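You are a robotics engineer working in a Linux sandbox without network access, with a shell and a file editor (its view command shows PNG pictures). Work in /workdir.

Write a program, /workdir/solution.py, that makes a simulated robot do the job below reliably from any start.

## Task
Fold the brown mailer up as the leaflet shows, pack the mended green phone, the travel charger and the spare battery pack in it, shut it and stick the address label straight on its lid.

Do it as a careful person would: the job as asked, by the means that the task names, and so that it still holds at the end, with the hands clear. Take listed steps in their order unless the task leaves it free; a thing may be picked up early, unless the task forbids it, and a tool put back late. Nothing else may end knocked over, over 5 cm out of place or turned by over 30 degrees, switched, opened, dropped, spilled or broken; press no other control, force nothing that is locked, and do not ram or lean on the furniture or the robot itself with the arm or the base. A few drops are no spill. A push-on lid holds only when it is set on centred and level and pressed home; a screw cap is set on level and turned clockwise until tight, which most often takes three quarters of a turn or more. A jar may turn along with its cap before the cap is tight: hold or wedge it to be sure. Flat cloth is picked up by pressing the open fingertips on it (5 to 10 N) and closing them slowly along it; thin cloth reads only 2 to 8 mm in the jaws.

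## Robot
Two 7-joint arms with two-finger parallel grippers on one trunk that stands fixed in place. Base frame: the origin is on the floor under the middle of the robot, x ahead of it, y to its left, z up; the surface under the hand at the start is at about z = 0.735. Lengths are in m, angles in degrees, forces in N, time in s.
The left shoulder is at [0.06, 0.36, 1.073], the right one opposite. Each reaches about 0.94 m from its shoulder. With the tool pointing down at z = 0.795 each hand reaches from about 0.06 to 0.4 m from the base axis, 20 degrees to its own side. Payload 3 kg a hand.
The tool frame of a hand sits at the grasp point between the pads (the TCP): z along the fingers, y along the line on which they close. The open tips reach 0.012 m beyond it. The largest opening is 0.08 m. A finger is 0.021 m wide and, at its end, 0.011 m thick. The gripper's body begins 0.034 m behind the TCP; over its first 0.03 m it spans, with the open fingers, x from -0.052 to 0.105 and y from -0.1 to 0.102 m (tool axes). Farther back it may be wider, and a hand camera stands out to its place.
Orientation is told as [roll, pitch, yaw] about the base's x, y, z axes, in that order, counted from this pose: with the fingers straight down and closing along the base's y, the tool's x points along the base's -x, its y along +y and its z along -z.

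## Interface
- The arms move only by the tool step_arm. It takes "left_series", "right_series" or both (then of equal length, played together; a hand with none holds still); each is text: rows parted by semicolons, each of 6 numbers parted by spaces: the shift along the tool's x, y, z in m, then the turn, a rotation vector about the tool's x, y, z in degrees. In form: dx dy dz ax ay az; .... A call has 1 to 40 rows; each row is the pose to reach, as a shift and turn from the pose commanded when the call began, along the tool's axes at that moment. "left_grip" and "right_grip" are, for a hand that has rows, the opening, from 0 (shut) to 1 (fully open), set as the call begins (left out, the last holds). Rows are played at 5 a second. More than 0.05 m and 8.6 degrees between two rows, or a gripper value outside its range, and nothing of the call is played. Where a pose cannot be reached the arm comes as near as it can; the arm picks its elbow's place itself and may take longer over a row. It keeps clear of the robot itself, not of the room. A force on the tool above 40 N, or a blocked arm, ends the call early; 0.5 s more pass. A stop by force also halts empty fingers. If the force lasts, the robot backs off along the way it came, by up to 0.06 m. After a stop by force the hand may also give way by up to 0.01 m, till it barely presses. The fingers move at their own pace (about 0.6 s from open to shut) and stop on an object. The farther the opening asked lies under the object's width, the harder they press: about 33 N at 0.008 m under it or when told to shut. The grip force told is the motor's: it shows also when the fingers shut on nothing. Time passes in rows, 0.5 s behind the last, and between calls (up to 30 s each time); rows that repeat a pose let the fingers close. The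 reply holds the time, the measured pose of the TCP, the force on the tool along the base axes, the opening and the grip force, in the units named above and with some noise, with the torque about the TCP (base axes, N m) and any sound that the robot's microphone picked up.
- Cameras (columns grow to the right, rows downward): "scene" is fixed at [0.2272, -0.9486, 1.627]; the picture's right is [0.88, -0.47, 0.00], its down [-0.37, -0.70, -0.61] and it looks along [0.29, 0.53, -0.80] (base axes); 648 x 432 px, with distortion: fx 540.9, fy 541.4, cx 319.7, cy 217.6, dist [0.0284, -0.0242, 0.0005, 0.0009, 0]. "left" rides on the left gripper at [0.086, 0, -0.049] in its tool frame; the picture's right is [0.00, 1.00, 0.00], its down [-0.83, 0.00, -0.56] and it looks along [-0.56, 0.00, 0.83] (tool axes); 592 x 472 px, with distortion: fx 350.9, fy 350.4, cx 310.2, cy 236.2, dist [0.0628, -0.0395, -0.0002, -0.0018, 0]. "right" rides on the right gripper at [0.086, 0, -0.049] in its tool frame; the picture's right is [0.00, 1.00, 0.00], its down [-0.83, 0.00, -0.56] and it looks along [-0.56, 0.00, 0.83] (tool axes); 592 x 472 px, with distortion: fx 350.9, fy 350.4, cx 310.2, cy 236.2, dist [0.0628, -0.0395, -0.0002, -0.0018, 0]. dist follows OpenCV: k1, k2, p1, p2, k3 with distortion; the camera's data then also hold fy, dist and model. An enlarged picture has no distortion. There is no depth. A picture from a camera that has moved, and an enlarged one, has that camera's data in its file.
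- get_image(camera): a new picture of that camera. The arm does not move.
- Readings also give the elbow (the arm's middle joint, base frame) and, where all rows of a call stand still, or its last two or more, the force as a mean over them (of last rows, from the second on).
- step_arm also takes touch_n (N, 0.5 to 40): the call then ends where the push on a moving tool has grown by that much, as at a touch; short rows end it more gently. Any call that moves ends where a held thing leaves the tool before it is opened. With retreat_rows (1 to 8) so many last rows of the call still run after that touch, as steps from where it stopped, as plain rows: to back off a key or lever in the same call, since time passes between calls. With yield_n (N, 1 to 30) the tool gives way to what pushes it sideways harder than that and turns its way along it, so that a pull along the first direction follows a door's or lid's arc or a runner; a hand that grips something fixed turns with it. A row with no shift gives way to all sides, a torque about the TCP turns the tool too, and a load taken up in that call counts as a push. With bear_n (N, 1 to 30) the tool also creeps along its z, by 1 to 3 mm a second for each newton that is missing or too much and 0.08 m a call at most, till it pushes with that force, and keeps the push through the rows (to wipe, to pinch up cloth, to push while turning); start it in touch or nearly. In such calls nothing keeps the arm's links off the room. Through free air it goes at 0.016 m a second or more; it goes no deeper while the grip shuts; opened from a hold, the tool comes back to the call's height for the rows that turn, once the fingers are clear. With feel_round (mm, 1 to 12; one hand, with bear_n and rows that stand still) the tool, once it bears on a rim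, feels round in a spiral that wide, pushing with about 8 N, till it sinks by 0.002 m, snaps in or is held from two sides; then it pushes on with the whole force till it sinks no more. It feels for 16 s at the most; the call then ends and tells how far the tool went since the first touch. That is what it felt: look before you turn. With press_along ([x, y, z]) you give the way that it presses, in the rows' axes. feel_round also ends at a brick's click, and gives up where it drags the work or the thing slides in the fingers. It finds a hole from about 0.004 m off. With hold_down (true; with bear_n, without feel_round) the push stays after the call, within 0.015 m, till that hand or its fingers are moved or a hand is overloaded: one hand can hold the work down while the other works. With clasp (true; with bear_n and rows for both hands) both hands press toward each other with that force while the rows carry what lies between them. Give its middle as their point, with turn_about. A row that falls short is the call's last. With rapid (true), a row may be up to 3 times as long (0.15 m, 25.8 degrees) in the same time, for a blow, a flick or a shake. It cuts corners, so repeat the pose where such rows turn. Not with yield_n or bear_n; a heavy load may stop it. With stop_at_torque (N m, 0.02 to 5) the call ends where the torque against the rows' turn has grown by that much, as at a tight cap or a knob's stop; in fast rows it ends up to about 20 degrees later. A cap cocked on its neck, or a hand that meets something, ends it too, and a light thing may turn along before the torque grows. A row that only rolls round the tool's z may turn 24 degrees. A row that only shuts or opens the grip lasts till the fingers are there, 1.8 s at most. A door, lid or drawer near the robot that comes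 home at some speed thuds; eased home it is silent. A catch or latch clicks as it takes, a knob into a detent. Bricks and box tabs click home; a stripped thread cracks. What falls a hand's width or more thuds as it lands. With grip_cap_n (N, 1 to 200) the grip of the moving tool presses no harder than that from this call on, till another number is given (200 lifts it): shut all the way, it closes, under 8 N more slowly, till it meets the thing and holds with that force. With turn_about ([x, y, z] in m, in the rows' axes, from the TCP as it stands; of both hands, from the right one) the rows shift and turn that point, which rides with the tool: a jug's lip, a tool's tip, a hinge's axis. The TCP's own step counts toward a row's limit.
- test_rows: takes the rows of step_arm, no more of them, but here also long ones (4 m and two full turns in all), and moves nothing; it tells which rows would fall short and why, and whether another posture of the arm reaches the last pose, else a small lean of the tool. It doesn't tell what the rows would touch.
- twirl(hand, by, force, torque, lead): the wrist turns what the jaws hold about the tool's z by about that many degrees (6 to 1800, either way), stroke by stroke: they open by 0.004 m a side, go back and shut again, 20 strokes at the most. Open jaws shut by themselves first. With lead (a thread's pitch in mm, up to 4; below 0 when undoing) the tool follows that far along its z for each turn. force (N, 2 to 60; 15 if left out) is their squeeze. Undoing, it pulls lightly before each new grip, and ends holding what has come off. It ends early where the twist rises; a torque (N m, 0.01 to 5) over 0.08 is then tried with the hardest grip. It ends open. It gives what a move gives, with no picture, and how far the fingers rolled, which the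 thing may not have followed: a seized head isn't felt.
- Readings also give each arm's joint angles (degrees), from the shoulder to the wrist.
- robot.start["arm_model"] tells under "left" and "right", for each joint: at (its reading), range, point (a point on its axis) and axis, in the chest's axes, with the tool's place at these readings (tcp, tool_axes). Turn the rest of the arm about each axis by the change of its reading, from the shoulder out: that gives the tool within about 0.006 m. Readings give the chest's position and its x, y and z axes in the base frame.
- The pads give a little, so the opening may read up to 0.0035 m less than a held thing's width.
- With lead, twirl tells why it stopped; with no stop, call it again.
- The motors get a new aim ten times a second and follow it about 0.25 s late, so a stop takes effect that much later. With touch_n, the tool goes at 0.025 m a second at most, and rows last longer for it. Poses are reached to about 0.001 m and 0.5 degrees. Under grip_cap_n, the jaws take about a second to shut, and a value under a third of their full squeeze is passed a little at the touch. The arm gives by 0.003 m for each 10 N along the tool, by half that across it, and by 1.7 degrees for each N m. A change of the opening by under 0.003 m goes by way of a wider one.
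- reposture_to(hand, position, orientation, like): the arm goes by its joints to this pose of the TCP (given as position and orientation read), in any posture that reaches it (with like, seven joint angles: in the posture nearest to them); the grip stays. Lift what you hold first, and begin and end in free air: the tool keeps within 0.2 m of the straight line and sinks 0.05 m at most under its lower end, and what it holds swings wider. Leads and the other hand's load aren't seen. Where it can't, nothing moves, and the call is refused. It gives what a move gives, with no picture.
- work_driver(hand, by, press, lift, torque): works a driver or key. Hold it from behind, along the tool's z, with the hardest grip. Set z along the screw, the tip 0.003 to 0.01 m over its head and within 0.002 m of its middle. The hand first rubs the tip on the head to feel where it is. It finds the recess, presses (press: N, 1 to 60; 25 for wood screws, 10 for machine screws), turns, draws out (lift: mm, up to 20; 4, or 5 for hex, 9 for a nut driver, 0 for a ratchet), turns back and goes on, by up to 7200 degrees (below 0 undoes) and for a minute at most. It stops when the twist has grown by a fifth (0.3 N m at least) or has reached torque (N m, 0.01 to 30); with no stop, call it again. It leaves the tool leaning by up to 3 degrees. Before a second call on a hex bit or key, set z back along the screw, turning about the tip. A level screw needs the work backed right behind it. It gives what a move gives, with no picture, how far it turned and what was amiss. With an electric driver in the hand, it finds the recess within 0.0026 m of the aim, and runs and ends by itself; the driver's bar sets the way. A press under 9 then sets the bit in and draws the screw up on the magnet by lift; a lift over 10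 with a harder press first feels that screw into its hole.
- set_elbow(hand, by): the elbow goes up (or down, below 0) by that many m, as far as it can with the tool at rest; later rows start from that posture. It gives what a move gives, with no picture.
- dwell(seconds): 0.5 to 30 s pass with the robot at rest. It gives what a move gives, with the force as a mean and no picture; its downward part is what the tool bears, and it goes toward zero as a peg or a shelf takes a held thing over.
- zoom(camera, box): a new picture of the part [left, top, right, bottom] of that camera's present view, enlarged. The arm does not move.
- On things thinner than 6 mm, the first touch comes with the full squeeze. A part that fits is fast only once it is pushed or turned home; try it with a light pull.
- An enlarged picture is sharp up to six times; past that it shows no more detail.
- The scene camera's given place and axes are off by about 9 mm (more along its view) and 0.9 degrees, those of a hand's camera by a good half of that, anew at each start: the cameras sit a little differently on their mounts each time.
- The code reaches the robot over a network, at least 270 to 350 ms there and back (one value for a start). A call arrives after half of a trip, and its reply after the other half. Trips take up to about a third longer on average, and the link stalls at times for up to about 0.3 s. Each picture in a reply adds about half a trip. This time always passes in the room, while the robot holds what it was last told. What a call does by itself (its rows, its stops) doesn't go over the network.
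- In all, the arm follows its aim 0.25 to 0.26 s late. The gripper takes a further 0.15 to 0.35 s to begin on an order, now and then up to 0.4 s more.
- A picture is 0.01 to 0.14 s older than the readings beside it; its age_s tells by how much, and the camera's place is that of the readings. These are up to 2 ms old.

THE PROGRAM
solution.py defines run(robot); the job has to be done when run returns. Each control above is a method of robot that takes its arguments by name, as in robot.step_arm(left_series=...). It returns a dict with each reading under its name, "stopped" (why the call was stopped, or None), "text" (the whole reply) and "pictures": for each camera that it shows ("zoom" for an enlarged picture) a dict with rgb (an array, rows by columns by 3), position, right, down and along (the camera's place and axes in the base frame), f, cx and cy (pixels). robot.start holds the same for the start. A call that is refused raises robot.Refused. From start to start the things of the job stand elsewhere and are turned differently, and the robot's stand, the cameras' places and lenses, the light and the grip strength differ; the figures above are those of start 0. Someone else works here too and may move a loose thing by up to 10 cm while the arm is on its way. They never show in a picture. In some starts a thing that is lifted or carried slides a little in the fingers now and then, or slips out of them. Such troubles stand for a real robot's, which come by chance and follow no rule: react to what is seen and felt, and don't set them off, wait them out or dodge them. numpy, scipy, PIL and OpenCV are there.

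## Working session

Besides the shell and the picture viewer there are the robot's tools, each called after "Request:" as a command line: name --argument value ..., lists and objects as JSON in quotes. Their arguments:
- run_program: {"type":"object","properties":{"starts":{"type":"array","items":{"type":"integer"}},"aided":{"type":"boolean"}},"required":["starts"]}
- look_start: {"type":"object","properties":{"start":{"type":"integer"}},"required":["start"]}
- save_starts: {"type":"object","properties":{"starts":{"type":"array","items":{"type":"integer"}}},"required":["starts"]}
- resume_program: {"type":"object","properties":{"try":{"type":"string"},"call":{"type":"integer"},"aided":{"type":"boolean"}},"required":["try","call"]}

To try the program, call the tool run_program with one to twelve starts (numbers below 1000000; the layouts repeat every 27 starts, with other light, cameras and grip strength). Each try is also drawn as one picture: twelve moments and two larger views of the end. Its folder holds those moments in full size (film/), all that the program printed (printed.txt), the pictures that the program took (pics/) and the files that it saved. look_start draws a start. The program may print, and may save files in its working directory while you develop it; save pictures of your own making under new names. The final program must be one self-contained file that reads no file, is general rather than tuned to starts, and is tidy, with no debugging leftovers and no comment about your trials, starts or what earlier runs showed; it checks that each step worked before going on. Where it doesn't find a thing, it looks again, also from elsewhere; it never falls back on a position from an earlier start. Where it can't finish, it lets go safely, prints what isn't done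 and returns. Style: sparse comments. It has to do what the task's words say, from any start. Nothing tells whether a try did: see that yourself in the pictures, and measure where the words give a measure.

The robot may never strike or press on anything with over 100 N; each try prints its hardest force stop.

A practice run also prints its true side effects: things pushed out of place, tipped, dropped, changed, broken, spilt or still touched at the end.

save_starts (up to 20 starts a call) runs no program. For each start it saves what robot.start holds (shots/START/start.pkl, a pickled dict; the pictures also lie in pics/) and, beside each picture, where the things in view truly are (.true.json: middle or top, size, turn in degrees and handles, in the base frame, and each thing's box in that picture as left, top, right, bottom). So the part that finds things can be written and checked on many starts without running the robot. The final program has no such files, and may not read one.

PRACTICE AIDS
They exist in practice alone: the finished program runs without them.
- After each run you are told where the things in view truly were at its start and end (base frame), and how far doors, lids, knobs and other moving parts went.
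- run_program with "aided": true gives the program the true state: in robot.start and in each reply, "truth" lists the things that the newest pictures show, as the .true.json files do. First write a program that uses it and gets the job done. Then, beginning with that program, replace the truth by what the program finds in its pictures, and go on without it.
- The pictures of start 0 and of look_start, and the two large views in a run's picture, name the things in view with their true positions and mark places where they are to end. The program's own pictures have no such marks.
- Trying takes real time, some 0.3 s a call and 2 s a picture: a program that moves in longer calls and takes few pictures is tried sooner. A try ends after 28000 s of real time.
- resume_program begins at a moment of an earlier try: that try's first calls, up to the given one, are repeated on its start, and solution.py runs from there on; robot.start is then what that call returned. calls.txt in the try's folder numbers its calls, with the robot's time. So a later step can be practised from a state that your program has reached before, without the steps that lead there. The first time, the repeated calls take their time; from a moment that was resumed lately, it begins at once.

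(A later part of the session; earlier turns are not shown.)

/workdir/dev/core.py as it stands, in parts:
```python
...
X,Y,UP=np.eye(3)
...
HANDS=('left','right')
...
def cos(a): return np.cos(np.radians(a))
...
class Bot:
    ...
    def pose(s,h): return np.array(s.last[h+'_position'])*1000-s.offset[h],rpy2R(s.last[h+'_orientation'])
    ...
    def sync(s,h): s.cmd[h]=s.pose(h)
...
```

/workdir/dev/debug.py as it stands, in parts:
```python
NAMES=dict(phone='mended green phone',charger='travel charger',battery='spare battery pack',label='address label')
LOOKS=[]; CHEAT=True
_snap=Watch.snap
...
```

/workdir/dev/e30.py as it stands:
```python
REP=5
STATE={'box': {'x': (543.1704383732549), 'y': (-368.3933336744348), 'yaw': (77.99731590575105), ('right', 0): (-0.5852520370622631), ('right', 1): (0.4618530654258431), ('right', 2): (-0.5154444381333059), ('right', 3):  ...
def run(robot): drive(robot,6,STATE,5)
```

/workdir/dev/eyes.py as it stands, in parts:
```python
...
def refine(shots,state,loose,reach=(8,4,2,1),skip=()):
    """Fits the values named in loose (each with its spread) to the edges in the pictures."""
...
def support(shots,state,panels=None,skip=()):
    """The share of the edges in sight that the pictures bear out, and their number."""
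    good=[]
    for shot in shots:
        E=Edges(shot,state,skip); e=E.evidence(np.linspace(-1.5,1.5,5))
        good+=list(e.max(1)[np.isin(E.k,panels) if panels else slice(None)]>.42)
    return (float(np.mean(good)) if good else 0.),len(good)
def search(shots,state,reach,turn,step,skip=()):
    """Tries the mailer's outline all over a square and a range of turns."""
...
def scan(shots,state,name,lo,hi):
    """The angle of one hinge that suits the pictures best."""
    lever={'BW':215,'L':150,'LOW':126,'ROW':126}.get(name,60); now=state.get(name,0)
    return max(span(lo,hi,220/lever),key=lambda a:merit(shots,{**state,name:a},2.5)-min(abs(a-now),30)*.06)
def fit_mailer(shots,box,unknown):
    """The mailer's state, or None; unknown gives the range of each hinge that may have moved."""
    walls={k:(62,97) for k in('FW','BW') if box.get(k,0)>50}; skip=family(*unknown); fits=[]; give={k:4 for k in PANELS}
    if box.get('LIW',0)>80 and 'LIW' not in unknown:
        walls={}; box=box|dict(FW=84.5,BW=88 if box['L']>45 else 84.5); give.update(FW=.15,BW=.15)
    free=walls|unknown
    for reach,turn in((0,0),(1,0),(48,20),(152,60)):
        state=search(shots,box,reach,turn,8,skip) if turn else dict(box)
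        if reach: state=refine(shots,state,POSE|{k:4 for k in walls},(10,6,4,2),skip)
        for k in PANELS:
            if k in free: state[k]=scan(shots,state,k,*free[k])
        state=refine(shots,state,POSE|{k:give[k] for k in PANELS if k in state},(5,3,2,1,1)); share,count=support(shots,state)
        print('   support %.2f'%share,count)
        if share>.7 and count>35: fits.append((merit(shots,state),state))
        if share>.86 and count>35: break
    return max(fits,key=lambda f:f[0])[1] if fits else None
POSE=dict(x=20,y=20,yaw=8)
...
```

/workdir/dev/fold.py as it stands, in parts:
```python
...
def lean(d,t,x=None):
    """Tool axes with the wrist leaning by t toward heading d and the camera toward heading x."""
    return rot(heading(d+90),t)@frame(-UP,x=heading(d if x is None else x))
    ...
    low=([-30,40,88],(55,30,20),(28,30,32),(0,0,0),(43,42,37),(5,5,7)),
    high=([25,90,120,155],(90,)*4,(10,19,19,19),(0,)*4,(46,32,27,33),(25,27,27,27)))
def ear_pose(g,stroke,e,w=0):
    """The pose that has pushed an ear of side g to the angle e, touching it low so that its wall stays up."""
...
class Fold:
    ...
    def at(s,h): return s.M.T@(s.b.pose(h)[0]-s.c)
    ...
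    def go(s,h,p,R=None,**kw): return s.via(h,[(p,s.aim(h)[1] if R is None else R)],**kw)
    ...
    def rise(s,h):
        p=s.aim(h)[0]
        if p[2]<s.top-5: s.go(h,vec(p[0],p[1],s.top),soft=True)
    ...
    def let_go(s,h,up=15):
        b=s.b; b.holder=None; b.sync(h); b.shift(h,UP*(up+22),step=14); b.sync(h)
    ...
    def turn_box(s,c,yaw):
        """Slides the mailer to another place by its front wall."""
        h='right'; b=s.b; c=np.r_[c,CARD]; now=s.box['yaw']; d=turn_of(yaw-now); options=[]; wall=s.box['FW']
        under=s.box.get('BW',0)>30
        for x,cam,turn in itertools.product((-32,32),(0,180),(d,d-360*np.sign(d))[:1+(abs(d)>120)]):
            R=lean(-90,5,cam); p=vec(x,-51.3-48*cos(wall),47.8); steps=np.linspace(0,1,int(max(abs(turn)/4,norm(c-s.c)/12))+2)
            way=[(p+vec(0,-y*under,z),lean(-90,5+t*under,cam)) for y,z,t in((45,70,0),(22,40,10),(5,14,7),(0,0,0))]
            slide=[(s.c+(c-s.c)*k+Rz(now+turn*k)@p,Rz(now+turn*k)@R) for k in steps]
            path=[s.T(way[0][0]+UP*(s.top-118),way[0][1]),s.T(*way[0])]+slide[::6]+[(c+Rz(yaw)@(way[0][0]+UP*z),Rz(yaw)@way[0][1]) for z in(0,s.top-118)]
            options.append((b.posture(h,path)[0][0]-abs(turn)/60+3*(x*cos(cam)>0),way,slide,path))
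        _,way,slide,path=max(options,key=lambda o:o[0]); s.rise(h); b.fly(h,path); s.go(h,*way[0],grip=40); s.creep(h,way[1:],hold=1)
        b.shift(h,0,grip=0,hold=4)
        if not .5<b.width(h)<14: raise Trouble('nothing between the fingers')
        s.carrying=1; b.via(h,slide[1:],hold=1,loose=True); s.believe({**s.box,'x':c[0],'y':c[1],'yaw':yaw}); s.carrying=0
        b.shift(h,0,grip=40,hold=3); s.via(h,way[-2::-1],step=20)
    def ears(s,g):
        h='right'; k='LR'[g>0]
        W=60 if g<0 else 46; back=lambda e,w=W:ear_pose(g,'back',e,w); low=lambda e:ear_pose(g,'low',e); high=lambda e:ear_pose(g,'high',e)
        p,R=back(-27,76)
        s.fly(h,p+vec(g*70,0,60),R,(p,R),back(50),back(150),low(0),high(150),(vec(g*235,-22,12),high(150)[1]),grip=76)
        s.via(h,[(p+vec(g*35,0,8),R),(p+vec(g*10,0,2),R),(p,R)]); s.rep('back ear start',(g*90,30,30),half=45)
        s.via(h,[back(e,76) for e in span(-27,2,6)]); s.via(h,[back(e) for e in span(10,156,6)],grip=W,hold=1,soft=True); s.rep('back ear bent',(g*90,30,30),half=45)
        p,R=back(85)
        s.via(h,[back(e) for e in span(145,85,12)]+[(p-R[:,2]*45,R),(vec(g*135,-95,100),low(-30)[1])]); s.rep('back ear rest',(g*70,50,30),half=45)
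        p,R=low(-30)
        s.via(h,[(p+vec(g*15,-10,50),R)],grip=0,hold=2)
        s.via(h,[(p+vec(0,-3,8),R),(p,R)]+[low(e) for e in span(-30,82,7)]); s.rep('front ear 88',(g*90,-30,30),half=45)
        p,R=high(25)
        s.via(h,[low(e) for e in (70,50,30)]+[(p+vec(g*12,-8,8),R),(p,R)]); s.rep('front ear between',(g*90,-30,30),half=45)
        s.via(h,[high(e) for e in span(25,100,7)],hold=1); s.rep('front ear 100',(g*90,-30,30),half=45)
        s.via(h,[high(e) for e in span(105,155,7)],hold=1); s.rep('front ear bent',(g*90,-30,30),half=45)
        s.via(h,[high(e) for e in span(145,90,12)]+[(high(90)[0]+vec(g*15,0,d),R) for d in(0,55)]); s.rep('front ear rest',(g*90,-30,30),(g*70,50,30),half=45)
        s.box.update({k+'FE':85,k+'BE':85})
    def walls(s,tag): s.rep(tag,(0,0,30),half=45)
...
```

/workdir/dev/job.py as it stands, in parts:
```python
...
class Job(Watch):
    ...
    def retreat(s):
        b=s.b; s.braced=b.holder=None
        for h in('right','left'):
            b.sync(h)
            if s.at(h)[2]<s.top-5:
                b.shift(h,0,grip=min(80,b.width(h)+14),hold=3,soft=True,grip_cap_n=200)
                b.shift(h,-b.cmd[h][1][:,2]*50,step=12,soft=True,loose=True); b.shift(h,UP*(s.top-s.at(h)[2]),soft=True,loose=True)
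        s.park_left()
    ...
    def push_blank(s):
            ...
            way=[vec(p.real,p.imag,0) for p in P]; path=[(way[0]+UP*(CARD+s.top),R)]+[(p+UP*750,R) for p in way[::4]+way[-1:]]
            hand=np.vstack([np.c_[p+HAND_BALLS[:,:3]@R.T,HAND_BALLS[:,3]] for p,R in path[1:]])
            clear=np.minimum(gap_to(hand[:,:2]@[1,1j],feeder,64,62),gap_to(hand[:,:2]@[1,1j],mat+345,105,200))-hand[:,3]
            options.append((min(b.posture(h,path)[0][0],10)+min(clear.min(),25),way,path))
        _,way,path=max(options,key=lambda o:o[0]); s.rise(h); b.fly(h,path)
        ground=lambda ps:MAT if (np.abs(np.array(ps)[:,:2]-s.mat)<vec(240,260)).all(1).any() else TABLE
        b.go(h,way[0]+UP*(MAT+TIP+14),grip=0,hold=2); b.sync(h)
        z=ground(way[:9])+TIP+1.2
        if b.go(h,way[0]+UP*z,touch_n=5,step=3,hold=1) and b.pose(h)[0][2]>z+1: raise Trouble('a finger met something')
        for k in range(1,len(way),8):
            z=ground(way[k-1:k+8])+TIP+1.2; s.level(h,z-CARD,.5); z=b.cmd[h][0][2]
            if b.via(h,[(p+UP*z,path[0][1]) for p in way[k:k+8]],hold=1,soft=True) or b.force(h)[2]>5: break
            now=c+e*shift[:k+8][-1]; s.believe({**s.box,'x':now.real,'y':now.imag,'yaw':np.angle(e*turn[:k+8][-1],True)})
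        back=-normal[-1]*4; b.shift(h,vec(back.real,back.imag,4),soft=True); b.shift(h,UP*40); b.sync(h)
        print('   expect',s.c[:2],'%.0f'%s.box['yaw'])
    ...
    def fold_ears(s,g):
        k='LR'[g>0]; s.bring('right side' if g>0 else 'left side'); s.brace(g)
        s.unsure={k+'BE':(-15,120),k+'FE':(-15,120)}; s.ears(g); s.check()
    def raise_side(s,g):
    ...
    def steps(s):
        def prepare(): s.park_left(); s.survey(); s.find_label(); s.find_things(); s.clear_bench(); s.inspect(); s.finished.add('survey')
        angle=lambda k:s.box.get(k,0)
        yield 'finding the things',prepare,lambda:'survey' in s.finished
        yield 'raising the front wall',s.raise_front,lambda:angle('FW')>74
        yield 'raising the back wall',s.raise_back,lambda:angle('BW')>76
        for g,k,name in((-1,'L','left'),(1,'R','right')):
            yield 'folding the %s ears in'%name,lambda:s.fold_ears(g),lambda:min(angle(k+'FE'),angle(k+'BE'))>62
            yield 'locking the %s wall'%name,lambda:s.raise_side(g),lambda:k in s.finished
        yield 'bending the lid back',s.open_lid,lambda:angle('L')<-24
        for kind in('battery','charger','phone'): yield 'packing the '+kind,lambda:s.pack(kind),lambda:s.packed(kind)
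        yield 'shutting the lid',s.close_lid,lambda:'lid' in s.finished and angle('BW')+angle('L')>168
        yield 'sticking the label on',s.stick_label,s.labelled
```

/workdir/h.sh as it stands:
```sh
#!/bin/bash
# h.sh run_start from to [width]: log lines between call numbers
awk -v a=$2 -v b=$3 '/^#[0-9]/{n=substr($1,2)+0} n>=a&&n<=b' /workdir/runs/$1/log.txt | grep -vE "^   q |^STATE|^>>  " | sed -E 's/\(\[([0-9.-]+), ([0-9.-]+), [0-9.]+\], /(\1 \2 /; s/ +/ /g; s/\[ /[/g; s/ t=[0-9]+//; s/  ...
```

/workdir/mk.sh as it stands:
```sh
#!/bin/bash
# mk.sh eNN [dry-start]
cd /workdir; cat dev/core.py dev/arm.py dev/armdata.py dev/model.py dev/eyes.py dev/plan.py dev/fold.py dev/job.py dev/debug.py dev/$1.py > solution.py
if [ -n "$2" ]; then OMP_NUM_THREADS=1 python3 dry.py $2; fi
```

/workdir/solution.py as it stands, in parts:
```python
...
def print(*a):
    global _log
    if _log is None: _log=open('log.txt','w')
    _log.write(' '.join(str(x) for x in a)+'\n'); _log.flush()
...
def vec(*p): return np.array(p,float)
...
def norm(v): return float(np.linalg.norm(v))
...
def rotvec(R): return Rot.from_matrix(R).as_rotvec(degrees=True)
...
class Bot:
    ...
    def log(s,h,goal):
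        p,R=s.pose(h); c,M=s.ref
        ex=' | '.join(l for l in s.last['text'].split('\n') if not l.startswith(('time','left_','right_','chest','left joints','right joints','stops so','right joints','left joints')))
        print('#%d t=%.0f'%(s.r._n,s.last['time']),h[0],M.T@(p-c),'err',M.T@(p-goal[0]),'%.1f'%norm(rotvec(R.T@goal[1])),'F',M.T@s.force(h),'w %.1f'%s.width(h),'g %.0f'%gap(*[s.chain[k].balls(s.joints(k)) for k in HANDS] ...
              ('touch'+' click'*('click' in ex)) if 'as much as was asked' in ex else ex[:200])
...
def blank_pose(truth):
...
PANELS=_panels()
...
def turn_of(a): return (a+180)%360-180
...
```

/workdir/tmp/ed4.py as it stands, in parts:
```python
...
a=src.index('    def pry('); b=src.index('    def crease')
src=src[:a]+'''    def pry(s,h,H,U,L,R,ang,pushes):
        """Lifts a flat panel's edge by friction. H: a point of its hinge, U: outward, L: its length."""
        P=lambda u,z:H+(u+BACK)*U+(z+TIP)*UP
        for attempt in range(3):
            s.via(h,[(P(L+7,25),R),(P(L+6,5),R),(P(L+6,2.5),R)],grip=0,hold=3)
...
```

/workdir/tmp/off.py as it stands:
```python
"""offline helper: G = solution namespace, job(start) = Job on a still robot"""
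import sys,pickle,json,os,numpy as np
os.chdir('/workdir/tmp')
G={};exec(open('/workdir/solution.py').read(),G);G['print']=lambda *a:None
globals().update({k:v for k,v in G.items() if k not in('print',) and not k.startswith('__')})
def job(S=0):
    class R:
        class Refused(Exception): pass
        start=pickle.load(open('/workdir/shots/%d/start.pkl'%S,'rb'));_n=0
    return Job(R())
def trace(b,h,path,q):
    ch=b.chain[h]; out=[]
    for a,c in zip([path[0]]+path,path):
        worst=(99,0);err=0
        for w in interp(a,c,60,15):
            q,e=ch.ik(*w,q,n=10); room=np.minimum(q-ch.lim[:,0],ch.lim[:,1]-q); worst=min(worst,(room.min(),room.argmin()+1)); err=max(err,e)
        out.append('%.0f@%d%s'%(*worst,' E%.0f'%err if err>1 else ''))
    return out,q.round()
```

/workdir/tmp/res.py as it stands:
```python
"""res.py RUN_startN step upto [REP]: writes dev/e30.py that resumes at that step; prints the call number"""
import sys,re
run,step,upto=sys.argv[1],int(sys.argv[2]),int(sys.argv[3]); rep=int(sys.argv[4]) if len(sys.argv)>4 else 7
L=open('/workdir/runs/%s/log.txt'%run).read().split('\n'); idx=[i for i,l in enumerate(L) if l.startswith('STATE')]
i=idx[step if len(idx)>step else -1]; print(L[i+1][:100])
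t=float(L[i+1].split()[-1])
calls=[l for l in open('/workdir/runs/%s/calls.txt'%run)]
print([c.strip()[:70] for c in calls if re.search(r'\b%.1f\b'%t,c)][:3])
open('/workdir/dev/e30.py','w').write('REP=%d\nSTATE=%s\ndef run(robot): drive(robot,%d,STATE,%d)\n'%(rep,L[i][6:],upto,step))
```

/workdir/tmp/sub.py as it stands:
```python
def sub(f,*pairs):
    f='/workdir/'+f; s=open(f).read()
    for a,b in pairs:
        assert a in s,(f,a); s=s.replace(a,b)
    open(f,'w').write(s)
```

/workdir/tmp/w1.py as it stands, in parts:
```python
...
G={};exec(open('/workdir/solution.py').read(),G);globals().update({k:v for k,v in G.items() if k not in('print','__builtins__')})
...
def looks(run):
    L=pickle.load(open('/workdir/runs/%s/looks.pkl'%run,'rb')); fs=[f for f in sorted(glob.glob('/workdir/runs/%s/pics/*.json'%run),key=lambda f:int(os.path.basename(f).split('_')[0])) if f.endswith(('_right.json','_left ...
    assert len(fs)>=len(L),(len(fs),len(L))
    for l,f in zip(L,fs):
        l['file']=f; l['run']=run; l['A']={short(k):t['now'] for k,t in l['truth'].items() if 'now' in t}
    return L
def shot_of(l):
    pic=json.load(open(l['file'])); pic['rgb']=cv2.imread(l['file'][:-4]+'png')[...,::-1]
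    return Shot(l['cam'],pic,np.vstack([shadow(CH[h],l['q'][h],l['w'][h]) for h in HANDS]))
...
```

View /workdir/tmp/m.png

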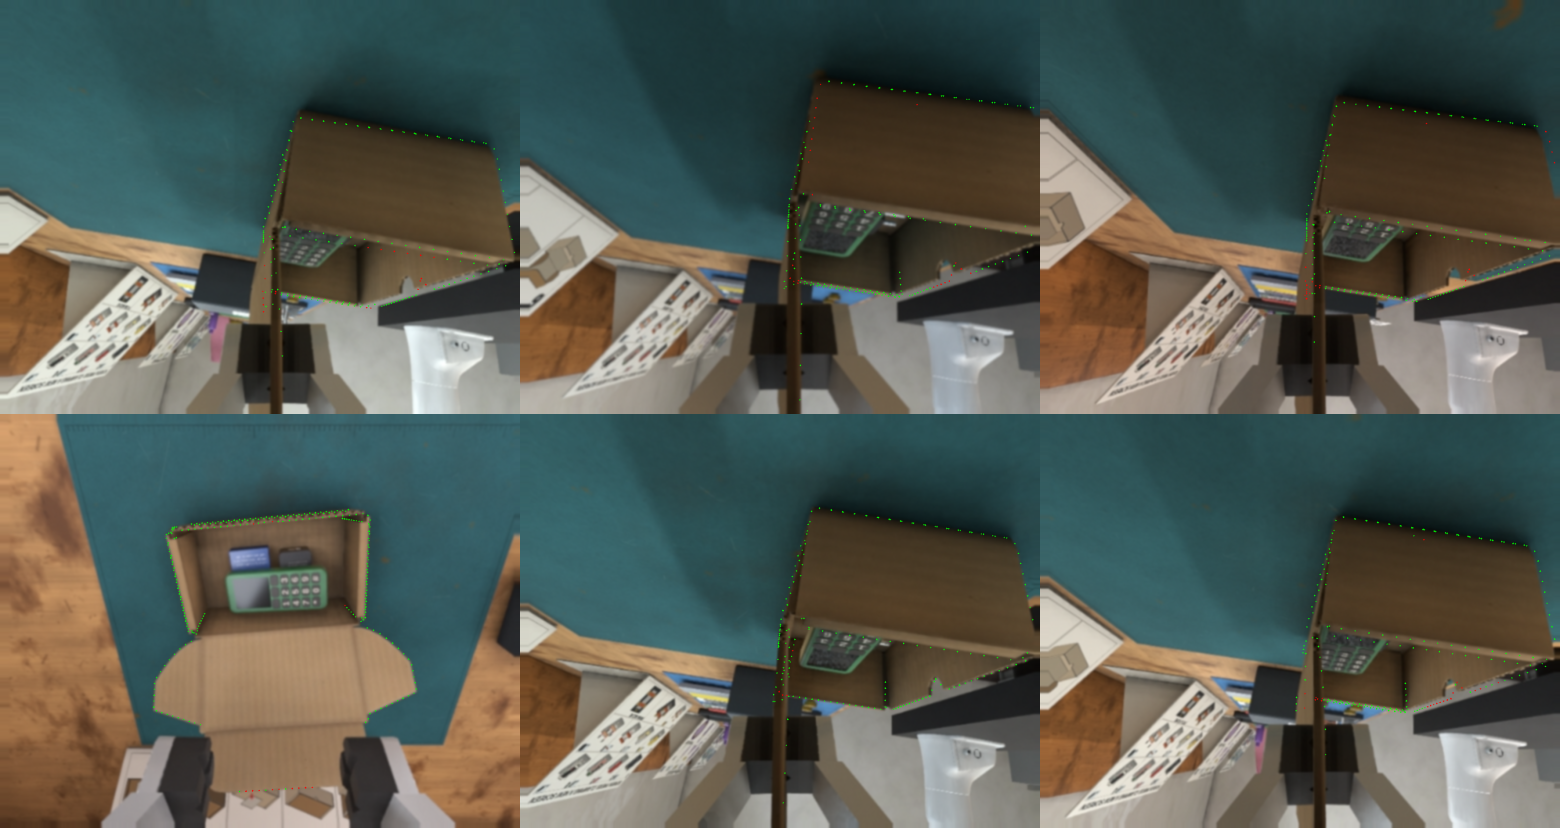

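```bash
cd /workdir/tmp && cat > bench.py <<'E'
"""bench.py RUN kinds part nparts: replays fit_mailer (of solution.py) on saved looks"""
from w1 import *
import re
run,kinds,part,parts=sys.argv[1],sys.argv[2],int(sys.argv[3]),int(sys.argv[4]); N=bad=0; t0=time.time()
for d in sorted(glob.glob('/workdir/runs/%s_start*'%run))[part::parts]:
    name=os.path.basename(d); L=looks(name); log=open(d+'/log.txt').read(); bias=np.array([float(v) for v in re.search(r'bias \[(.*?)\]',log)[1].split()])
    for l in L:
        m=re.search(r'>> SEE (?:WRONG )?(\w+).*? #%d '%l['n'],log)
        if l['unknown'] is None or not m or 'brown mailer' not in l['truth']: continue
        kind=m[1] if m[1] in('held','glance') else 'ears' if any(k.endswith('E') for k in l['unknown']) else 'shut' if l['box'].get('L',0)>60 else 'hinge' if l['unknown'] else 'pose'
        if not re.search(kinds,kind) or l['truth']['brown mailer']['tilt']>20: continue
        sh=shot_of(l); f=G['fit_mailer']([sh],l['box'],l['unknown']); N+=1
        c,M=blank_pose(list(l['truth'].values()))
        if not f: print(name,l['n'],kind,'none'); bad+=1; continue
        dd=vec(f['x'],f['y'])-c[:2]-bias; e=turn_of(f['yaw']-rotvec(M)[2]); w={k:(round(f.get(k,0)),round(v)) for k,v in l['A'].items() if k in l['unknown'] and abs(f.get(k,0)-v)>(8 if k in('FW','BW','L') else 14)}
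        if norm(dd)>3.5 or abs(e)>2 or w: bad+=1; print(name,l['n'],kind,dd,'%.1f'%e,w,'%.2f'%support([sh],f)[0])
print('bad',bad,'of',N,'%.0f s'%(time.time()-t0))
E
cat > p.py <<'E'
from sub import sub
sub('dev/eyes.py',("""        for k in PANELS:
            if k in free: state[k]=scan(shots,state,k,*free[k])
        state=refine(shots,state,POSE|{k:give[k] for k in PANELS if k in state},(5,3,2,1,1)); share,count=support(shots,state)
""","""        for again in range(2):
            before=dict(state)
            for k in PANELS:
                if k in free: state[k]=scan(shots,state,k,*free[k])
            state=refine(shots,state,POSE|{k:give[k] for k in PANELS if k in state},(5,3,2,1,1))
            if apart(state,before)<2.5: break
        share,count=support(shots,state)
"""),("if share>.86 and count>35: break","if share>(.86 if turn else .93) and count>35: break"),
("def fit_mailer(","""def apart(a,b): return np.hypot(a['x']-b['x'],a['y']-b['y'])+1.6*abs(turn_of(a['yaw']-b['yaw']))
def fit_mailer("""))
E
cd ..; PYTHONPATH=tmp python3 tmp/p.py; ./mk.sh e26; cd tmp; export OMP_NUM_THREADS=1; (python3 bench.py 098 'held|ears|shut|glance' 0 2 > b0.txt 2>&1 & python3 bench.py 098 'held|ears|shut|glance' 1 2 > b1.txt 2>&1; wait); cat b0.txt b1.txt
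```

```text
098_start7 373 ears [ 0.3 -0.9] -0.1 {'RFE': (87, 71)} 0.93
bad 1 of 26 60 s
098_start19 653 shut [-3.8 -0.3] 0.1 {} 0.99
098_start19 664 shut [-3.6  0. ] 0.2 {} 0.99
bad 2 of 33 93 s
```

```bash
cd /workdir && n=$(grep -B3 "TROUBLE stopped" runs/098_start10/log.txt | grep -oE "^#[0-9]+" | tail -1 | tr -d '#'); grep -E ">> STEP|TROUBLE stopped" runs/098_start10/log.txt | head -4 | cut -c1-60; ./h.sh 098_start10 $((n-9)) $((n+6)) 150; echo; for s in 0 1 2 3 5 8 10 16 19; do grep -E "label at|glance|address label|packed" runs/098_start$s/log.txt | grep -vE "SEE|^\{" | sed -E 's/ +/ /g' | tr '\n' ';' | cut -c1-220; echo; done
```

```text
>> STEP finding the things at time 0.0
>> STEP raising the front wall at time 167.4
>> TROUBLE stopped in row 7 (right hand): the force on the t
>> STEP raising the back wall at time 439.0
 expect [422.5 -261.7] -157
 support 1.00 236
>> SEE inspect #122 [425.9 -259.4] -154.0 err [0. 0.7] 0.4 
 plan 1.7 ((-77.2+232j), (1+0j)) 90.0
#125 r [-100. 230.3 10.6] err [-0.6 -1.7 -1.1] 0.1 F [-0.3 0.5 0.2] w 10.3 stopped in row 7 (right hand): the force on the tool passed its limit at 40
>> TROUBLE stopped in row 7 (right hand): the force on the tool passed its limit at 40 N (the readings are from after the stop); the commanded pose is
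 support 1.00 228
>> SEE inspect #131 [426. -259.4] -154.0 err [0.2 0.7] 0.4 
 plan 1.7 ((-77.2+232j), (1+0j)) 90.0

 packed battery 2597.0; packed charger 2809.0; packed phone 5119.5; glance [0.1 0.8 0.1]; label at [0.7 3. ] 0.2;

 packed battery 2640.0; packed charger 1446.0; packed phone 5204.5; glance [-1.2 1.2 0.1]; label at [1.3 2.2] 0.4;

 packed battery 2574.5; packed charger 1734.5; packed phone 5248.5; glance [-0.5 1. 0. ]; label at [0.2 3.7] -0.3;

 packed battery 2610.5; packed charger 1473.5; packed phone 5141.0; glance [0.2 0.6 0.2]; label at [1.1 1.9] 0.4;

 packed battery 2619.0; packed charger 1483.5; packed phone 5306.0; glance [-2.4 0.8 -0.1]; label at [-0.9 1.6] 0.9;

 packed battery 2602.0; packed charger 1714.0; packed phone 5156.5; glance [0.4 1.3 0.2]; label at [2.2 2.9] -0.6;

 packed battery 2640.0; packed charger 1466.0; packed phone 5134.0; glance [-0.1 0. 0. ]; label at [0.1 4.9] 0.6;

 packed battery 2633.5; packed charger 1686.0; packed phone 0; packed phone 5151.5; glance [0.1 1.2 0.1]; label at [0.1 4.1] -0.5;

 packed battery 2614.0; packed charger 1678.0; packed phone 0; packed phone 5225.5; glance [-2.9 0.8 0.2]; label at [2.7 1.9] -0.2;
```

```bash
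cd /workdir && grep -E "^#(10[5-9]|11[0-9]|12[0-9]|13[3-8]) " runs/098_start10/log.txt | sed -E 's/ +/ /g' | cut -c1-120 | tail -24; grep -E "^mat" runs/098_start10/log.txt | cut -c1-60; sed -n 122,125p runs/098_start10/calls.txt
```

```text
#110 t=233 r [ 41.6 289.6 23. ] err [-0.4 0.4 -1.5] 0.1 F [-0.1 0.3 0.1] w 0.0 g 658 
#111 t=235 r [ 42. 288.8 11. ] err [-0. -0.4 1.3] 0.0 F [-0.7 0.4 0.3] w 0.0 g 661 
#112 t=237 r [ 42.5 287.6 10.1] err [ 0.5 -1.6 1.4] 0.0 F [ 0. -0.1 0.1] w 0.0 g 661 
#113 t=239 r [ 56. 246.5 10.3] err [ 0.2 -1. 1.6] 0.1 F [ 1.4 -0.3 -0.1] w 0.0 g 640 
#114 t=241 r [ 41.9 279.2 11.5] err [-0.1 -0.8 1.7] 0.1 F [ 0. -0.1 0.1] w 0.0 g 640 
#115 t=243 r [ 57.6 241.7 11.5] err [ 0. -0.7 1.7] 0.1 F [-0.8 -0.4 0.4] w 0.0 g 624 
#116 t=246 r [ 55.8 246.6 11.7] err [ 0.1 -0.2 1.9] 0.1 F [ 0.4 -0.3 0.4] w 0.0 g 611 
#117 t=247 r [ 41.4 282.5 16.5] err [-0.6 -0.8 2.7] 0.2 F [ 0.4 -0.3 0.2] w 0.0 g 611 
#118 t=248 r [ 43.8 284.2 54.3] err [1.8 0.8 0.5] 0.1 F [-0.5 -0.1 -0.4] w 0.0 g 599 
#119 t=249 r [ 41.5 282.8 150.1] err [-2.3 -1.3 0.1] 0.0 F [ 0.5 1.1 -0.3] w 0.0 g 571 
#120 t=252 r [ 41.7 37.6 319.8] err [-0.1 -0.1 -0.1] 0.2 F [0. 0.6 0.8] w 0.0 g 356 
#123 t=258 r [-100.1 231.4 150.3] err [-0.7 -0.6 0.3] 0.3 F [0.2 0.1 0.3] w 0.0 g 491 
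#124 t=260 r [-98.1 233.4 26.6] err [1.4 1.4 2.1] 0.2 F [-0.2 0.2 -0.3] w 0.0 g 517 
#125 t=263 r [-100. 230.3 10.6] err [-0.6 -1.7 -1.1] 0.1 F [-0.3 0.5 0.2] w 10.3 g 519 stopped in row 7 (right hand): th
#126 t=265 r [-100. 230.3 10.5] err [ 0. 0. -0.1] 0.1 F [-0.1 -0. 0.1] w 24.2 g 519 
#127 t=267 r [-99.8 230.6 61.1] err [0.4 0.4 0.5] 0.0 F [ 1. 0.2 -0.4] w 24.2 g 504 
#128 t=268 r [-101.8 228.4 151.3] err [-2.1 -2.2 1.3] 0.1 F [0.8 1.7 0.6] w 24.2 g 486 
#129 t=271 r [ 40.5 34.7 320.6] err [-0.2 -0.5 0.7] 0.1 F [-0.3 0. -0.2] w 24.2 g 352 
#133 t=280 r [-102.6 230.9 24.1] err [-3.1 -1.1 -0.4] 0.1 F [ 0. 0.2 -0.5] w 0.0 g 514 
#134 t=282 r [-97.4 232.1 12.5] err [2. 0.1 0.8] 0.0 F [ 1.4 -1.8 0. ] w 0.0 g 521 
#135 t=283 r [-97.4 232.2 12.6] err [2.1 0.2 1.5] 0.0 F [-0.2 -0.1 0.1] w 0.0 g 521 
#136 t=284 r [-97.4 232.6 11.4] err [2. 0.6 1.1] 0.0 F [-0. -0.1 0.3] w 0.0 g 521 
#137 t=287 r [-52.2 241. 11. ] err [3.2 0.5 0.7] 0.1 F [ 0. -0.4 0.1] w 0.0 g 543 
#138 t=288 r [-86.8 232.8 11. ] err [3. 0.8 0.1] 0.1 F [ 0.2 0. -0.1] w 0.0 g 542 
mat [ 486. -310.] bias [-1.7 -1.5] [-0.2 -0.2  0.  -0.3 -2. 
122 260.5 s step_arm
123 262.7 s step_arm
124 264.7 s step_arm
125 266.6 s step_arm
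```

```bash
cd /workdir && cat > tmp/p.py <<'E'
from sub import sub
sub('dev/fold.py',
("""    high=([25,90,120,155],(90,)*4,(10,19,19,19),(0,)*4,(46,32,27,33),(25,27,27,27)))""",
"""    left=([25,90,120,155],(90,)*4,(10,19,19,19),(0,)*4,(46,32,27,33),(25,27,27,27)),
    right=([25,90,120,155],(90,)*4,(10,10,12,14),(0,6,8,8),(46,38,33,35),(25,27,27,27)))"""),
("high=lambda e:ear_pose(g,'high',e)","high=lambda e:ear_pose(g,HANDS[g>0],e)"),
("s.box.update({k+'FE':85,k+'BE':85})","s.box.update({k+'FE':85,k+'BE':85}); s.finished.add(k+'E')"),
("R=lean(-90,5,cam); p=vec(x,-51.3-48*cos(wall),47.8)","R=lean(-90,4,cam); p=vec(x,-51.3-52*cos(wall),52)"),
("lean(-90,5+t*under,cam)) for y,z,t in((45,70,0),(22,40,10),(5,14,7),(0,0,0))]","lean(-90,4+t*under,cam)) for y,z,t in((45,66,0),(22,38,10),(5,18,5),(0,0,0))]"))
sub('dev/job.py',
("""        b=s.b; s.braced=b.holder=None
        for h in('right','left'):
            b.sync(h)
            if s.at(h)[2]<s.top-5:
""","""        b=s.b
        for h in sorted(('right','left'),key=lambda h:h==b.holder):
            b.sync(h)
            if h==b.holder: s.braced=None; s.let_go(h); s.rise(h)
            elif s.at(h)[2]<s.top-5:
"""),
("if b.go(h,way[0]+UP*z,touch_n=5,step=3,hold=1) and b.pose(h)[0][2]>z+1:","if b.go(h,way[0]+UP*(z+1),touch_n=5,step=3,hold=1) and b.pose(h)[0][2]>z+1.5:"),
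("lambda:min(angle(k+'FE'),angle(k+'BE'))>62","lambda:k+'E' in s.finished and min(angle(k+'FE'),angle(k+'BE'))>62"),
("s.unsure={k+'BE':(-15,120),k+'FE':(-15,120)}; s.ears(g)","s.unsure={k+'BE':(-15,120),k+'FE':(-15,120)}; s.finished.discard(k+'E'); s.ears(g)"))
sub('dev/debug.py',("CHEAT=True","CHEAT=False"))
E
PYTHONPATH=tmp python3 tmp/p.py; grep -n "holder" dev/*.py | grep -v "^dev/e[0-9]" | cut -c1-160; cd tmp; python3 - <<'E'
from off import *
for k in('left','right'):
  pass
E
cd ..; python3 tmp/res.py 098_start7 5 7 5; ./mk.sh e30; cd tmp; python3 - <<'E'
from off import *
np.set_printoptions(precision=0,suppress=True)
for e in (25,60,90,100,120,140,155): print(e,[ear_pose(1,k,e)[0] for k in('left','right')])
E
```

```text
dev/core.py:42:        s.r=robot; s.last=robot.start; s.ref=(np.zeros(3),np.eye(3)); s.truth={}; s.clicks=0; s.holder=None; s.stale=set()
dev/core.py:121:            if s.holder==OTHER[h] and '(%s hand)'%s.holder in why and attempt<2: s.sync(s.holder); s.bear(s.holder)
dev/core.py:129:        s.shift(h,shift,step=.7,hold=4,bear_n=force,hold_down=True,press_along=(-UP@s.cmd[h][1]).tolist()); s.holder=h
dev/fold.py:67:        b=s.b; b.holder=None; b.sync(h); b.shift(h,UP*(up+22),step=14); b.sync(h)
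dev/job.py:128:        for h in sorted(('right','left'),key=lambda h:h==b.holder):
dev/job.py:130:            if h==b.holder: s.braced=None; s.let_go(h); s.rise(h)
>> STEP folding the right ears in at time 756.0
['318 756.0 s reposture_to']
25 [array([138., -49.,  38.]), array([138., -49.,  38.])]
60 [array([122., -31.,  40.]), array([124., -27.,  40.])]
90 [array([102., -26.,  41.]), array([103., -18.,  41.])]
100 [array([ 97., -26.,  41.]), array([ 98., -18.,  42.])]
120 [array([ 89., -28.,  41.]), array([ 88., -21.,  42.])]
140 [array([ 76., -27.,  41.]), array([ 75., -24.,  42.])]
155 [array([ 66., -32.,  41.]), array([ 66., -30.,  42.])]
```

Request:
resume_program --try "098_start7" --call 321 --aided true

```text
start 7: the program ran to its end; ended at 996 s after 117 calls; force stops 0; side effects: pk box left side is still touched; pk box left roll is still touched; picture: runs/101_start7/film.png
truly, at the start (base frame, m): brown mailer middle [0.547, -0.282, 0.738], turned 132.0 degrees; mended green phone middle [0.558, -0.632, 0.743], turned 1.0 degrees; brown mailer inside top [0.544, -0.285, 0.74], turned 132.0 degrees; travel charger middle [0.399, -0.657, 0.745], turned 134.0 degrees; spare battery pack middle [0.644, -0.739, 0.743], turned 92.0 degrees; address label middle [0.466, 0.021, 0.81], turned -95.0 degrees; brown mailer right front ear middle [0.533, -0.145, 0.738], turned to -0.0 degrees (shut 90.0, open 0.0); label feeder middle [0.509, 0.017, 0.772], turned -95.0 degrees; brown mailer front wall middle [0.608, -0.228, 0.738], turned to 0.0 degrees (shut 90.0, open 0.0); brown mailer left lid wing middle [0.495, -0.468, 0.738], turned to 0.0 degrees (shut 90.0, open 0.0); brown mailer right outer wall middle [0.465, -0.189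, 0.738], turned to -0.0 degrees (shut 90.0, open 0.0); brown mailer tuck flap middle [0.368, -0.441, 0.738], turned to -0.0 degrees (shut 90.0, open 0.0); brown mailer right wall top middle [0.442, -0.164, 0.738], turned to -0.0 degrees (shut 90.0, open 0.0); brown mailer lid middle [0.425, -0.39, 0.738], turned to -0.0 degrees (shut 90.0, open 0.0); brown mailer right inner wall middle [0.421, -0.139, 0.738], turned to -0.0 degrees (shut 90.0, open 0.0); brown mailer left back ear middle [0.561, -0.42, 0.738], turned to 0.0 degrees (shut 90.0, open 0.0)
truly, at the end (base frame, m): brown mailer middle [0.582, -0.398, 0.739], turned -78.0 degrees; mended green phone middle [0.395, -0.759, 0.743], turned 1.0 degrees; brown mailer inside top [0.586, -0.398, 0.74], turned -78.0 degrees; travel charger middle [0.508, -0.805, 0.745], turned 135.0 degrees; spare battery pack middle [0.644, -0.739, 0.743], turned 92.0 degrees; address label middle [0.466, 0.021, 0.81], turned -95.0 degrees; brown mailer left wall top middle [0.564, -0.311, 0.799], turned to 92.7 degrees (shut 90.0, open 0.0); brown mailer left front ear middle [0.533, -0.317, 0.77], turned to 90.0 degrees (shut 90.0, open 0.0); brown mailer left outer wall middle [0.563, -0.307, 0.769], turned to 90.4 degrees (shut 90.0, open 0.0); brown mailer left inner wall middle [0.565, -0.314, 0.769], turned to 86.6 degrees (shut 90.0, open 0.0); brown mailer left back ear middle [0.595, -0.304, 0.77], turned to 90.0 degrees (shut 90.0, open 0.0); brown mailer front wall middle [0.529, -0.409, 0.769], turned to 84.6 degrees (shut 90.0, open 0.0); brown mailer left lid wing middle [0.622, -0.283, 0.849], turned to 0.5 degrees (shut 90.0, open 0.0); brown mailer tuck flap middle [0.639, -0.386, 0.924], turned to 25.6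 degrees (shut 90.0, open 0.0); brown mailer back wall middle [0.635, -0.387, 0.769], turned to 84.6 degrees (shut 90.0, open 0.0); brown mailer lid middle [0.643, -0.386, 0.849], turned to -0.7 degrees (shut 90.0, open 0.0)
truly, parts that move: brown mailer right front ear turns from 90 (shut) to 0 (open) degrees: -0 at the start, -8.8 to 171.2 on the way, 89.4 at the end; brown mailer front wall turns from 90 (shut) to 0 (open) degrees: 0 at the start, 0 to 86.4 on the way, 84.6 at the end; brown mailer left lid wing turns from 90 (shut) to 0 (open) degrees: 0 at the start, 0 to 0.6 on the way, 0.5 at the end; brown mailer right outer wall turns from 90 (shut) to 0 (open) degrees: -0 at the start, -0.2 to 90.8 on the way, 89.5 at the end; brown mailer tuck flap turns from 90 (shut) to 0 (open) degrees: -0 at the start, -0 to 25.8 on the way, 25.6 at the end; brown mailer right wall top turns from 90 (shut) to 0 (open) degrees: -0 at the start, -1.2 to 92.6 on the way, 91 at the end; brown mailer lid turns from 90 (shut) to 0 (open) degrees: -0 at the start, -0.9 to 1.1 on the way, -0.7 at the end; brown mailer right inner wall turns from 90 (shut) to 0 (open) degrees: -0 at the start, -0 to 110.7 on the way, 88.3 at the end
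```

```bash
cd /workdir && grep -E "^>> (front|back|SEE|TROU|AGAIN|END|.side)|leant|stopped|^#(4[5-9]|5[01]) " runs/101_start7/log.txt | sed -E 's/L[BFIOW][EWT]=[0-9]+ //g' | cut -c1-150 | tail -32;  python3 tmp/res.py 098_start4 3 5 7; ./mk.sh e30; grep -A3 -E " 581.6 " runs/098_start4/calls.txt
```

```text
>> SEE inspect #20 [ 576.9 -395.9] -80.1 err [0.5 2.1] -0.1 BW=84/85 FW=85/86 L=1/-1
>> SEE inspect #31 [ 576.7 -396.4] -79.7 err [0.  2.1] 0.6 BW=84/85 FW=85/86 L=-1/-1
>> back ear start ([0.579, -0.398, 0.739], -80.0, 1)
>> back ear bent BW=85 FW=86 RBE=157 ([0.579, -0.398, 0.739], -80.0, 1)
>> back ear rest FW=86 ([0.579, -0.398, 0.739], -80.0, 0)
>> front ear 88 RBE=84 RFE=83 ([0.583, -0.395, 0.739], -77.0, 0)
#45 t=867 r [136.7 -47.3  37.1] err [-0.9  1.9 -1.3] 0.2 F [0.2 0.1 0.5] w 0.0 g 85 
>> front ear between RBE=84 RFE=42 ([0.583, -0.395, 0.739], -77.0, 0)
#47 t=871 r [ 98.1 -16.8  42.7] err [0.2 1.6 1.2] 0.2 F [ 1.5  0.3 -0.2] w 0.0 g 72 
>> front ear 100 FW=86 RBE=84 RFE=136 ([0.583, -0.395, 0.74], -77.0, 1)
#49 t=875 r [ 64.5 -29.2  42.7] err [-1.2  0.8  0.6] 0.3 F [ 0.   0.6 -0.5] w 0.0 g 41 
>> front ear bent FW=85 RBE=84 RFE=171 ([0.582, -0.396, 0.739], -78.0, 0)
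#51 t=878 r [118.4 -18.   97.5] err [0.6 0.3 1.1] 0.3 F [0.2 0.3 0.1] w 0.0 g 83 
>> front ear rest FW=85 RBE=84 RFE=95 ([0.582, -0.397, 0.739], -78.0, 0)
>> SEE inspect #57 [ 579.5 -395.7] -78.0 err [-0.1  2.1] 0.1 BW=84/85 FW=85/85 L=0/-1
>> !side pried FW=85 RWT=12 ([0.582, -0.396, 0.739], -78.0, 0)
>> !side rest RBE=89 RFE=89 RIW=88 RLW=-3 ROW=90 RWT=91 ([0.582, -0.398, 0.739], -78.0, 0)
>> SEE inspect #117 [ 579.1 -397.5] -78.3 err [-0.9  1.5] -0.2 BW=84/85 FW=85/85 L=-1/-1
>> END at time 993.1 cpu 15.555097723
>> STEP folding the left ears in at time 581.6
['251 581.6 s reposture_to']
251 581.6 s reposture_to
252 583.0 s dwell
253 583.4 s get_image
254 585.1 s zoom
```

```bash
cd /workdir; tail -c 200 solution.py; grep -c "" solution.py
```

```text
e, 'way_out': np.array([175.,   0.,  80.]), 'finished': {'survey', 'match'}, 'bias': np.array([ 2.4571, -1.8463]), 'off': np.array([-3.882 ,  1.0974,  0.    ])}
def run(robot): drive(robot,5,STATE,3)
1194
```

Request:
resume_program --try "098_start4" --call 254 --aided true

```text
start 4: the program ran to its end; ended at 793 s after 85 calls; force stops 0; side effects: pk box right inner is still touched; picture: runs/102_start4/film.png
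truly, at the start (base frame, m): brown mailer middle [0.565, -0.37, 0.738], turned 103.0 degrees; mended green phone middle [0.402, -0.824, 0.743], turned -69.0 degrees; brown mailer inside top [0.562, -0.371, 0.74], turned 103.0 degrees; travel charger middle [0.458, -0.729, 0.745], turned -8.0 degrees; spare battery pack middle [0.55, -0.777, 0.743], turned 136.0 degrees; address label middle [0.473, -0.085, 0.81], turned -90.0 degrees; label feeder middle [0.516, -0.085, 0.772], turned -90.0 degrees; thumb nut middle [0.465, 0.055, 0.744], turned 90.0 degrees; brown mailer right inner wall middle [0.523, -0.184, 0.738], turned to -0.0 degrees (shut 90.0, open 0.0); brown mailer left lid wing middle [0.43, -0.508, 0.738], turned to 0.0 degrees (shut 90.0, open 0.0); thumb nut middle [0.39, 0.055, 0.744], turned 90.0 degrees; brown mailer left back ear middle [0.512, -0.498, 0.738], turned to 0.0 degrees (shut 90.0, open 0.0); brown mailer right wall top middle [0.53, -0.217, 0.738], turned to -0.0 degrees (shut 90.0, open 0.0); pressure plate middle [0.605, 0.07, 0.749], turned -90.0 degrees; brown mailer lid middle [0.407, -0.407, 0.738], turned to -0.0 degrees (shut 90.0, open 0.0); thumb nut middle [0.465, 0.125, 0.744], turned 90.0 degrees
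truly, at the end (base frame, m): brown mailer middle [0.548, -0.459, 0.739], turned 78.0 degrees; mended green phone middle [0.402, -0.824, 0.743], turned -69.0 degrees; brown mailer inside top [0.544, -0.459, 0.74], turned 78.0 degrees; travel charger middle [0.621, -0.792, 0.745], turned -9.0 degrees; spare battery pack middle [0.539, -0.9, 0.743], turned 135.0 degrees; address label middle [0.473, -0.085, 0.81], turned -90.0 degrees; brown mailer right wall top middle [0.58, -0.305, 0.738], turned to -0.7 degrees (shut 90.0, open 0.0); brown mailer right inner wall middle [0.587, -0.273, 0.738], turned to 1.3 degrees (shut 90.0, open 0.0); brown mailer right outer wall middle [0.573, -0.338, 0.739], turned to -0.6 degrees (shut 90.0, open 0.0); brown mailer right back ear middle [0.513, -0.338, 0.768], turned to -13.8 degrees (shut 90.0, open 0.0); brown mailer right front ear middle [0.628, -0.361, 0.768], turned to -10.2 degrees (shut 90.0, open 0.0); brown mailer right lid wing middle [0.507, -0.345, 0.849], turned to -9.7 degrees (shut 90.0, open 0.0); brown mailer tuck flap middle [0.495, -0.449, 0.924], turned to 25.0 degrees (shut 90.0, open 0.0); brown mailer back wall middle [0.495, -0.448, 0.769], turned to 85.2 degrees (shut 90.0, open 0.0); brown mailer front wall middle [0.601, -0.47, 0.769], turned to 84.3 degrees (shut 90.0, open 0.0); brown mailer lid middle [0.489, -0.447, 0.849], turned to 0.9 degrees (shut 90.0, open 0.0)
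truly, parts that move: brown mailer right inner wall turns from 90 (shut) to 0 (open) degrees: -0 at the start, -0.8 to 1.6 on the way, 1.3 at the end; brown mailer left lid wing turns from 90 (shut) to 0 (open) degrees: 0 at the start, 0 to 0.9 on the way, 0.8 at the end; brown mailer left back ear turns from 90 (shut) to 0 (open) degrees: 0 at the start, -34.1 to 147.2 on the way, 89.4 at the end; brown mailer right wall top turns from 90 (shut) to 0 (open) degrees: -0 at the start, -1.2 to 0.8 on the way, -0.7 at the end; brown mailer lid turns from 90 (shut) to 0 (open) degrees: -0 at the start, -6.5 to 12.9 on the way, 0.9 at the end; brown mailer back wall turns from 90 (shut) to 0 (open) degrees: -0 at the start, -0.1 to 150.4 on the way, 85.2 at the end; brown mailer left outer wall turns from 90 (shut) to 0 (open) degrees: -0 at the start, -0 to 91.3 on the way, 89.5 at the end; brown mailer tuck flap turns from 90 (shut) to 0 (open) degrees: -0 at the start, -0 to 54.8 on the way, 25 at the end
```

```bash
cd /workdir && grep -E "TROUBLE|AGAIN|leant|stopped|WRONG" runs/102_start4/log.txt | cut -c1-140; ./mk.sh e26 && python3 -c "import ast;ast.parse(open('solution.py').read());print('ok')"; grep -n "^LOOKS" solution.py
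```

```text
ok
1147:LOOKS=[]; CHEAT=False
```

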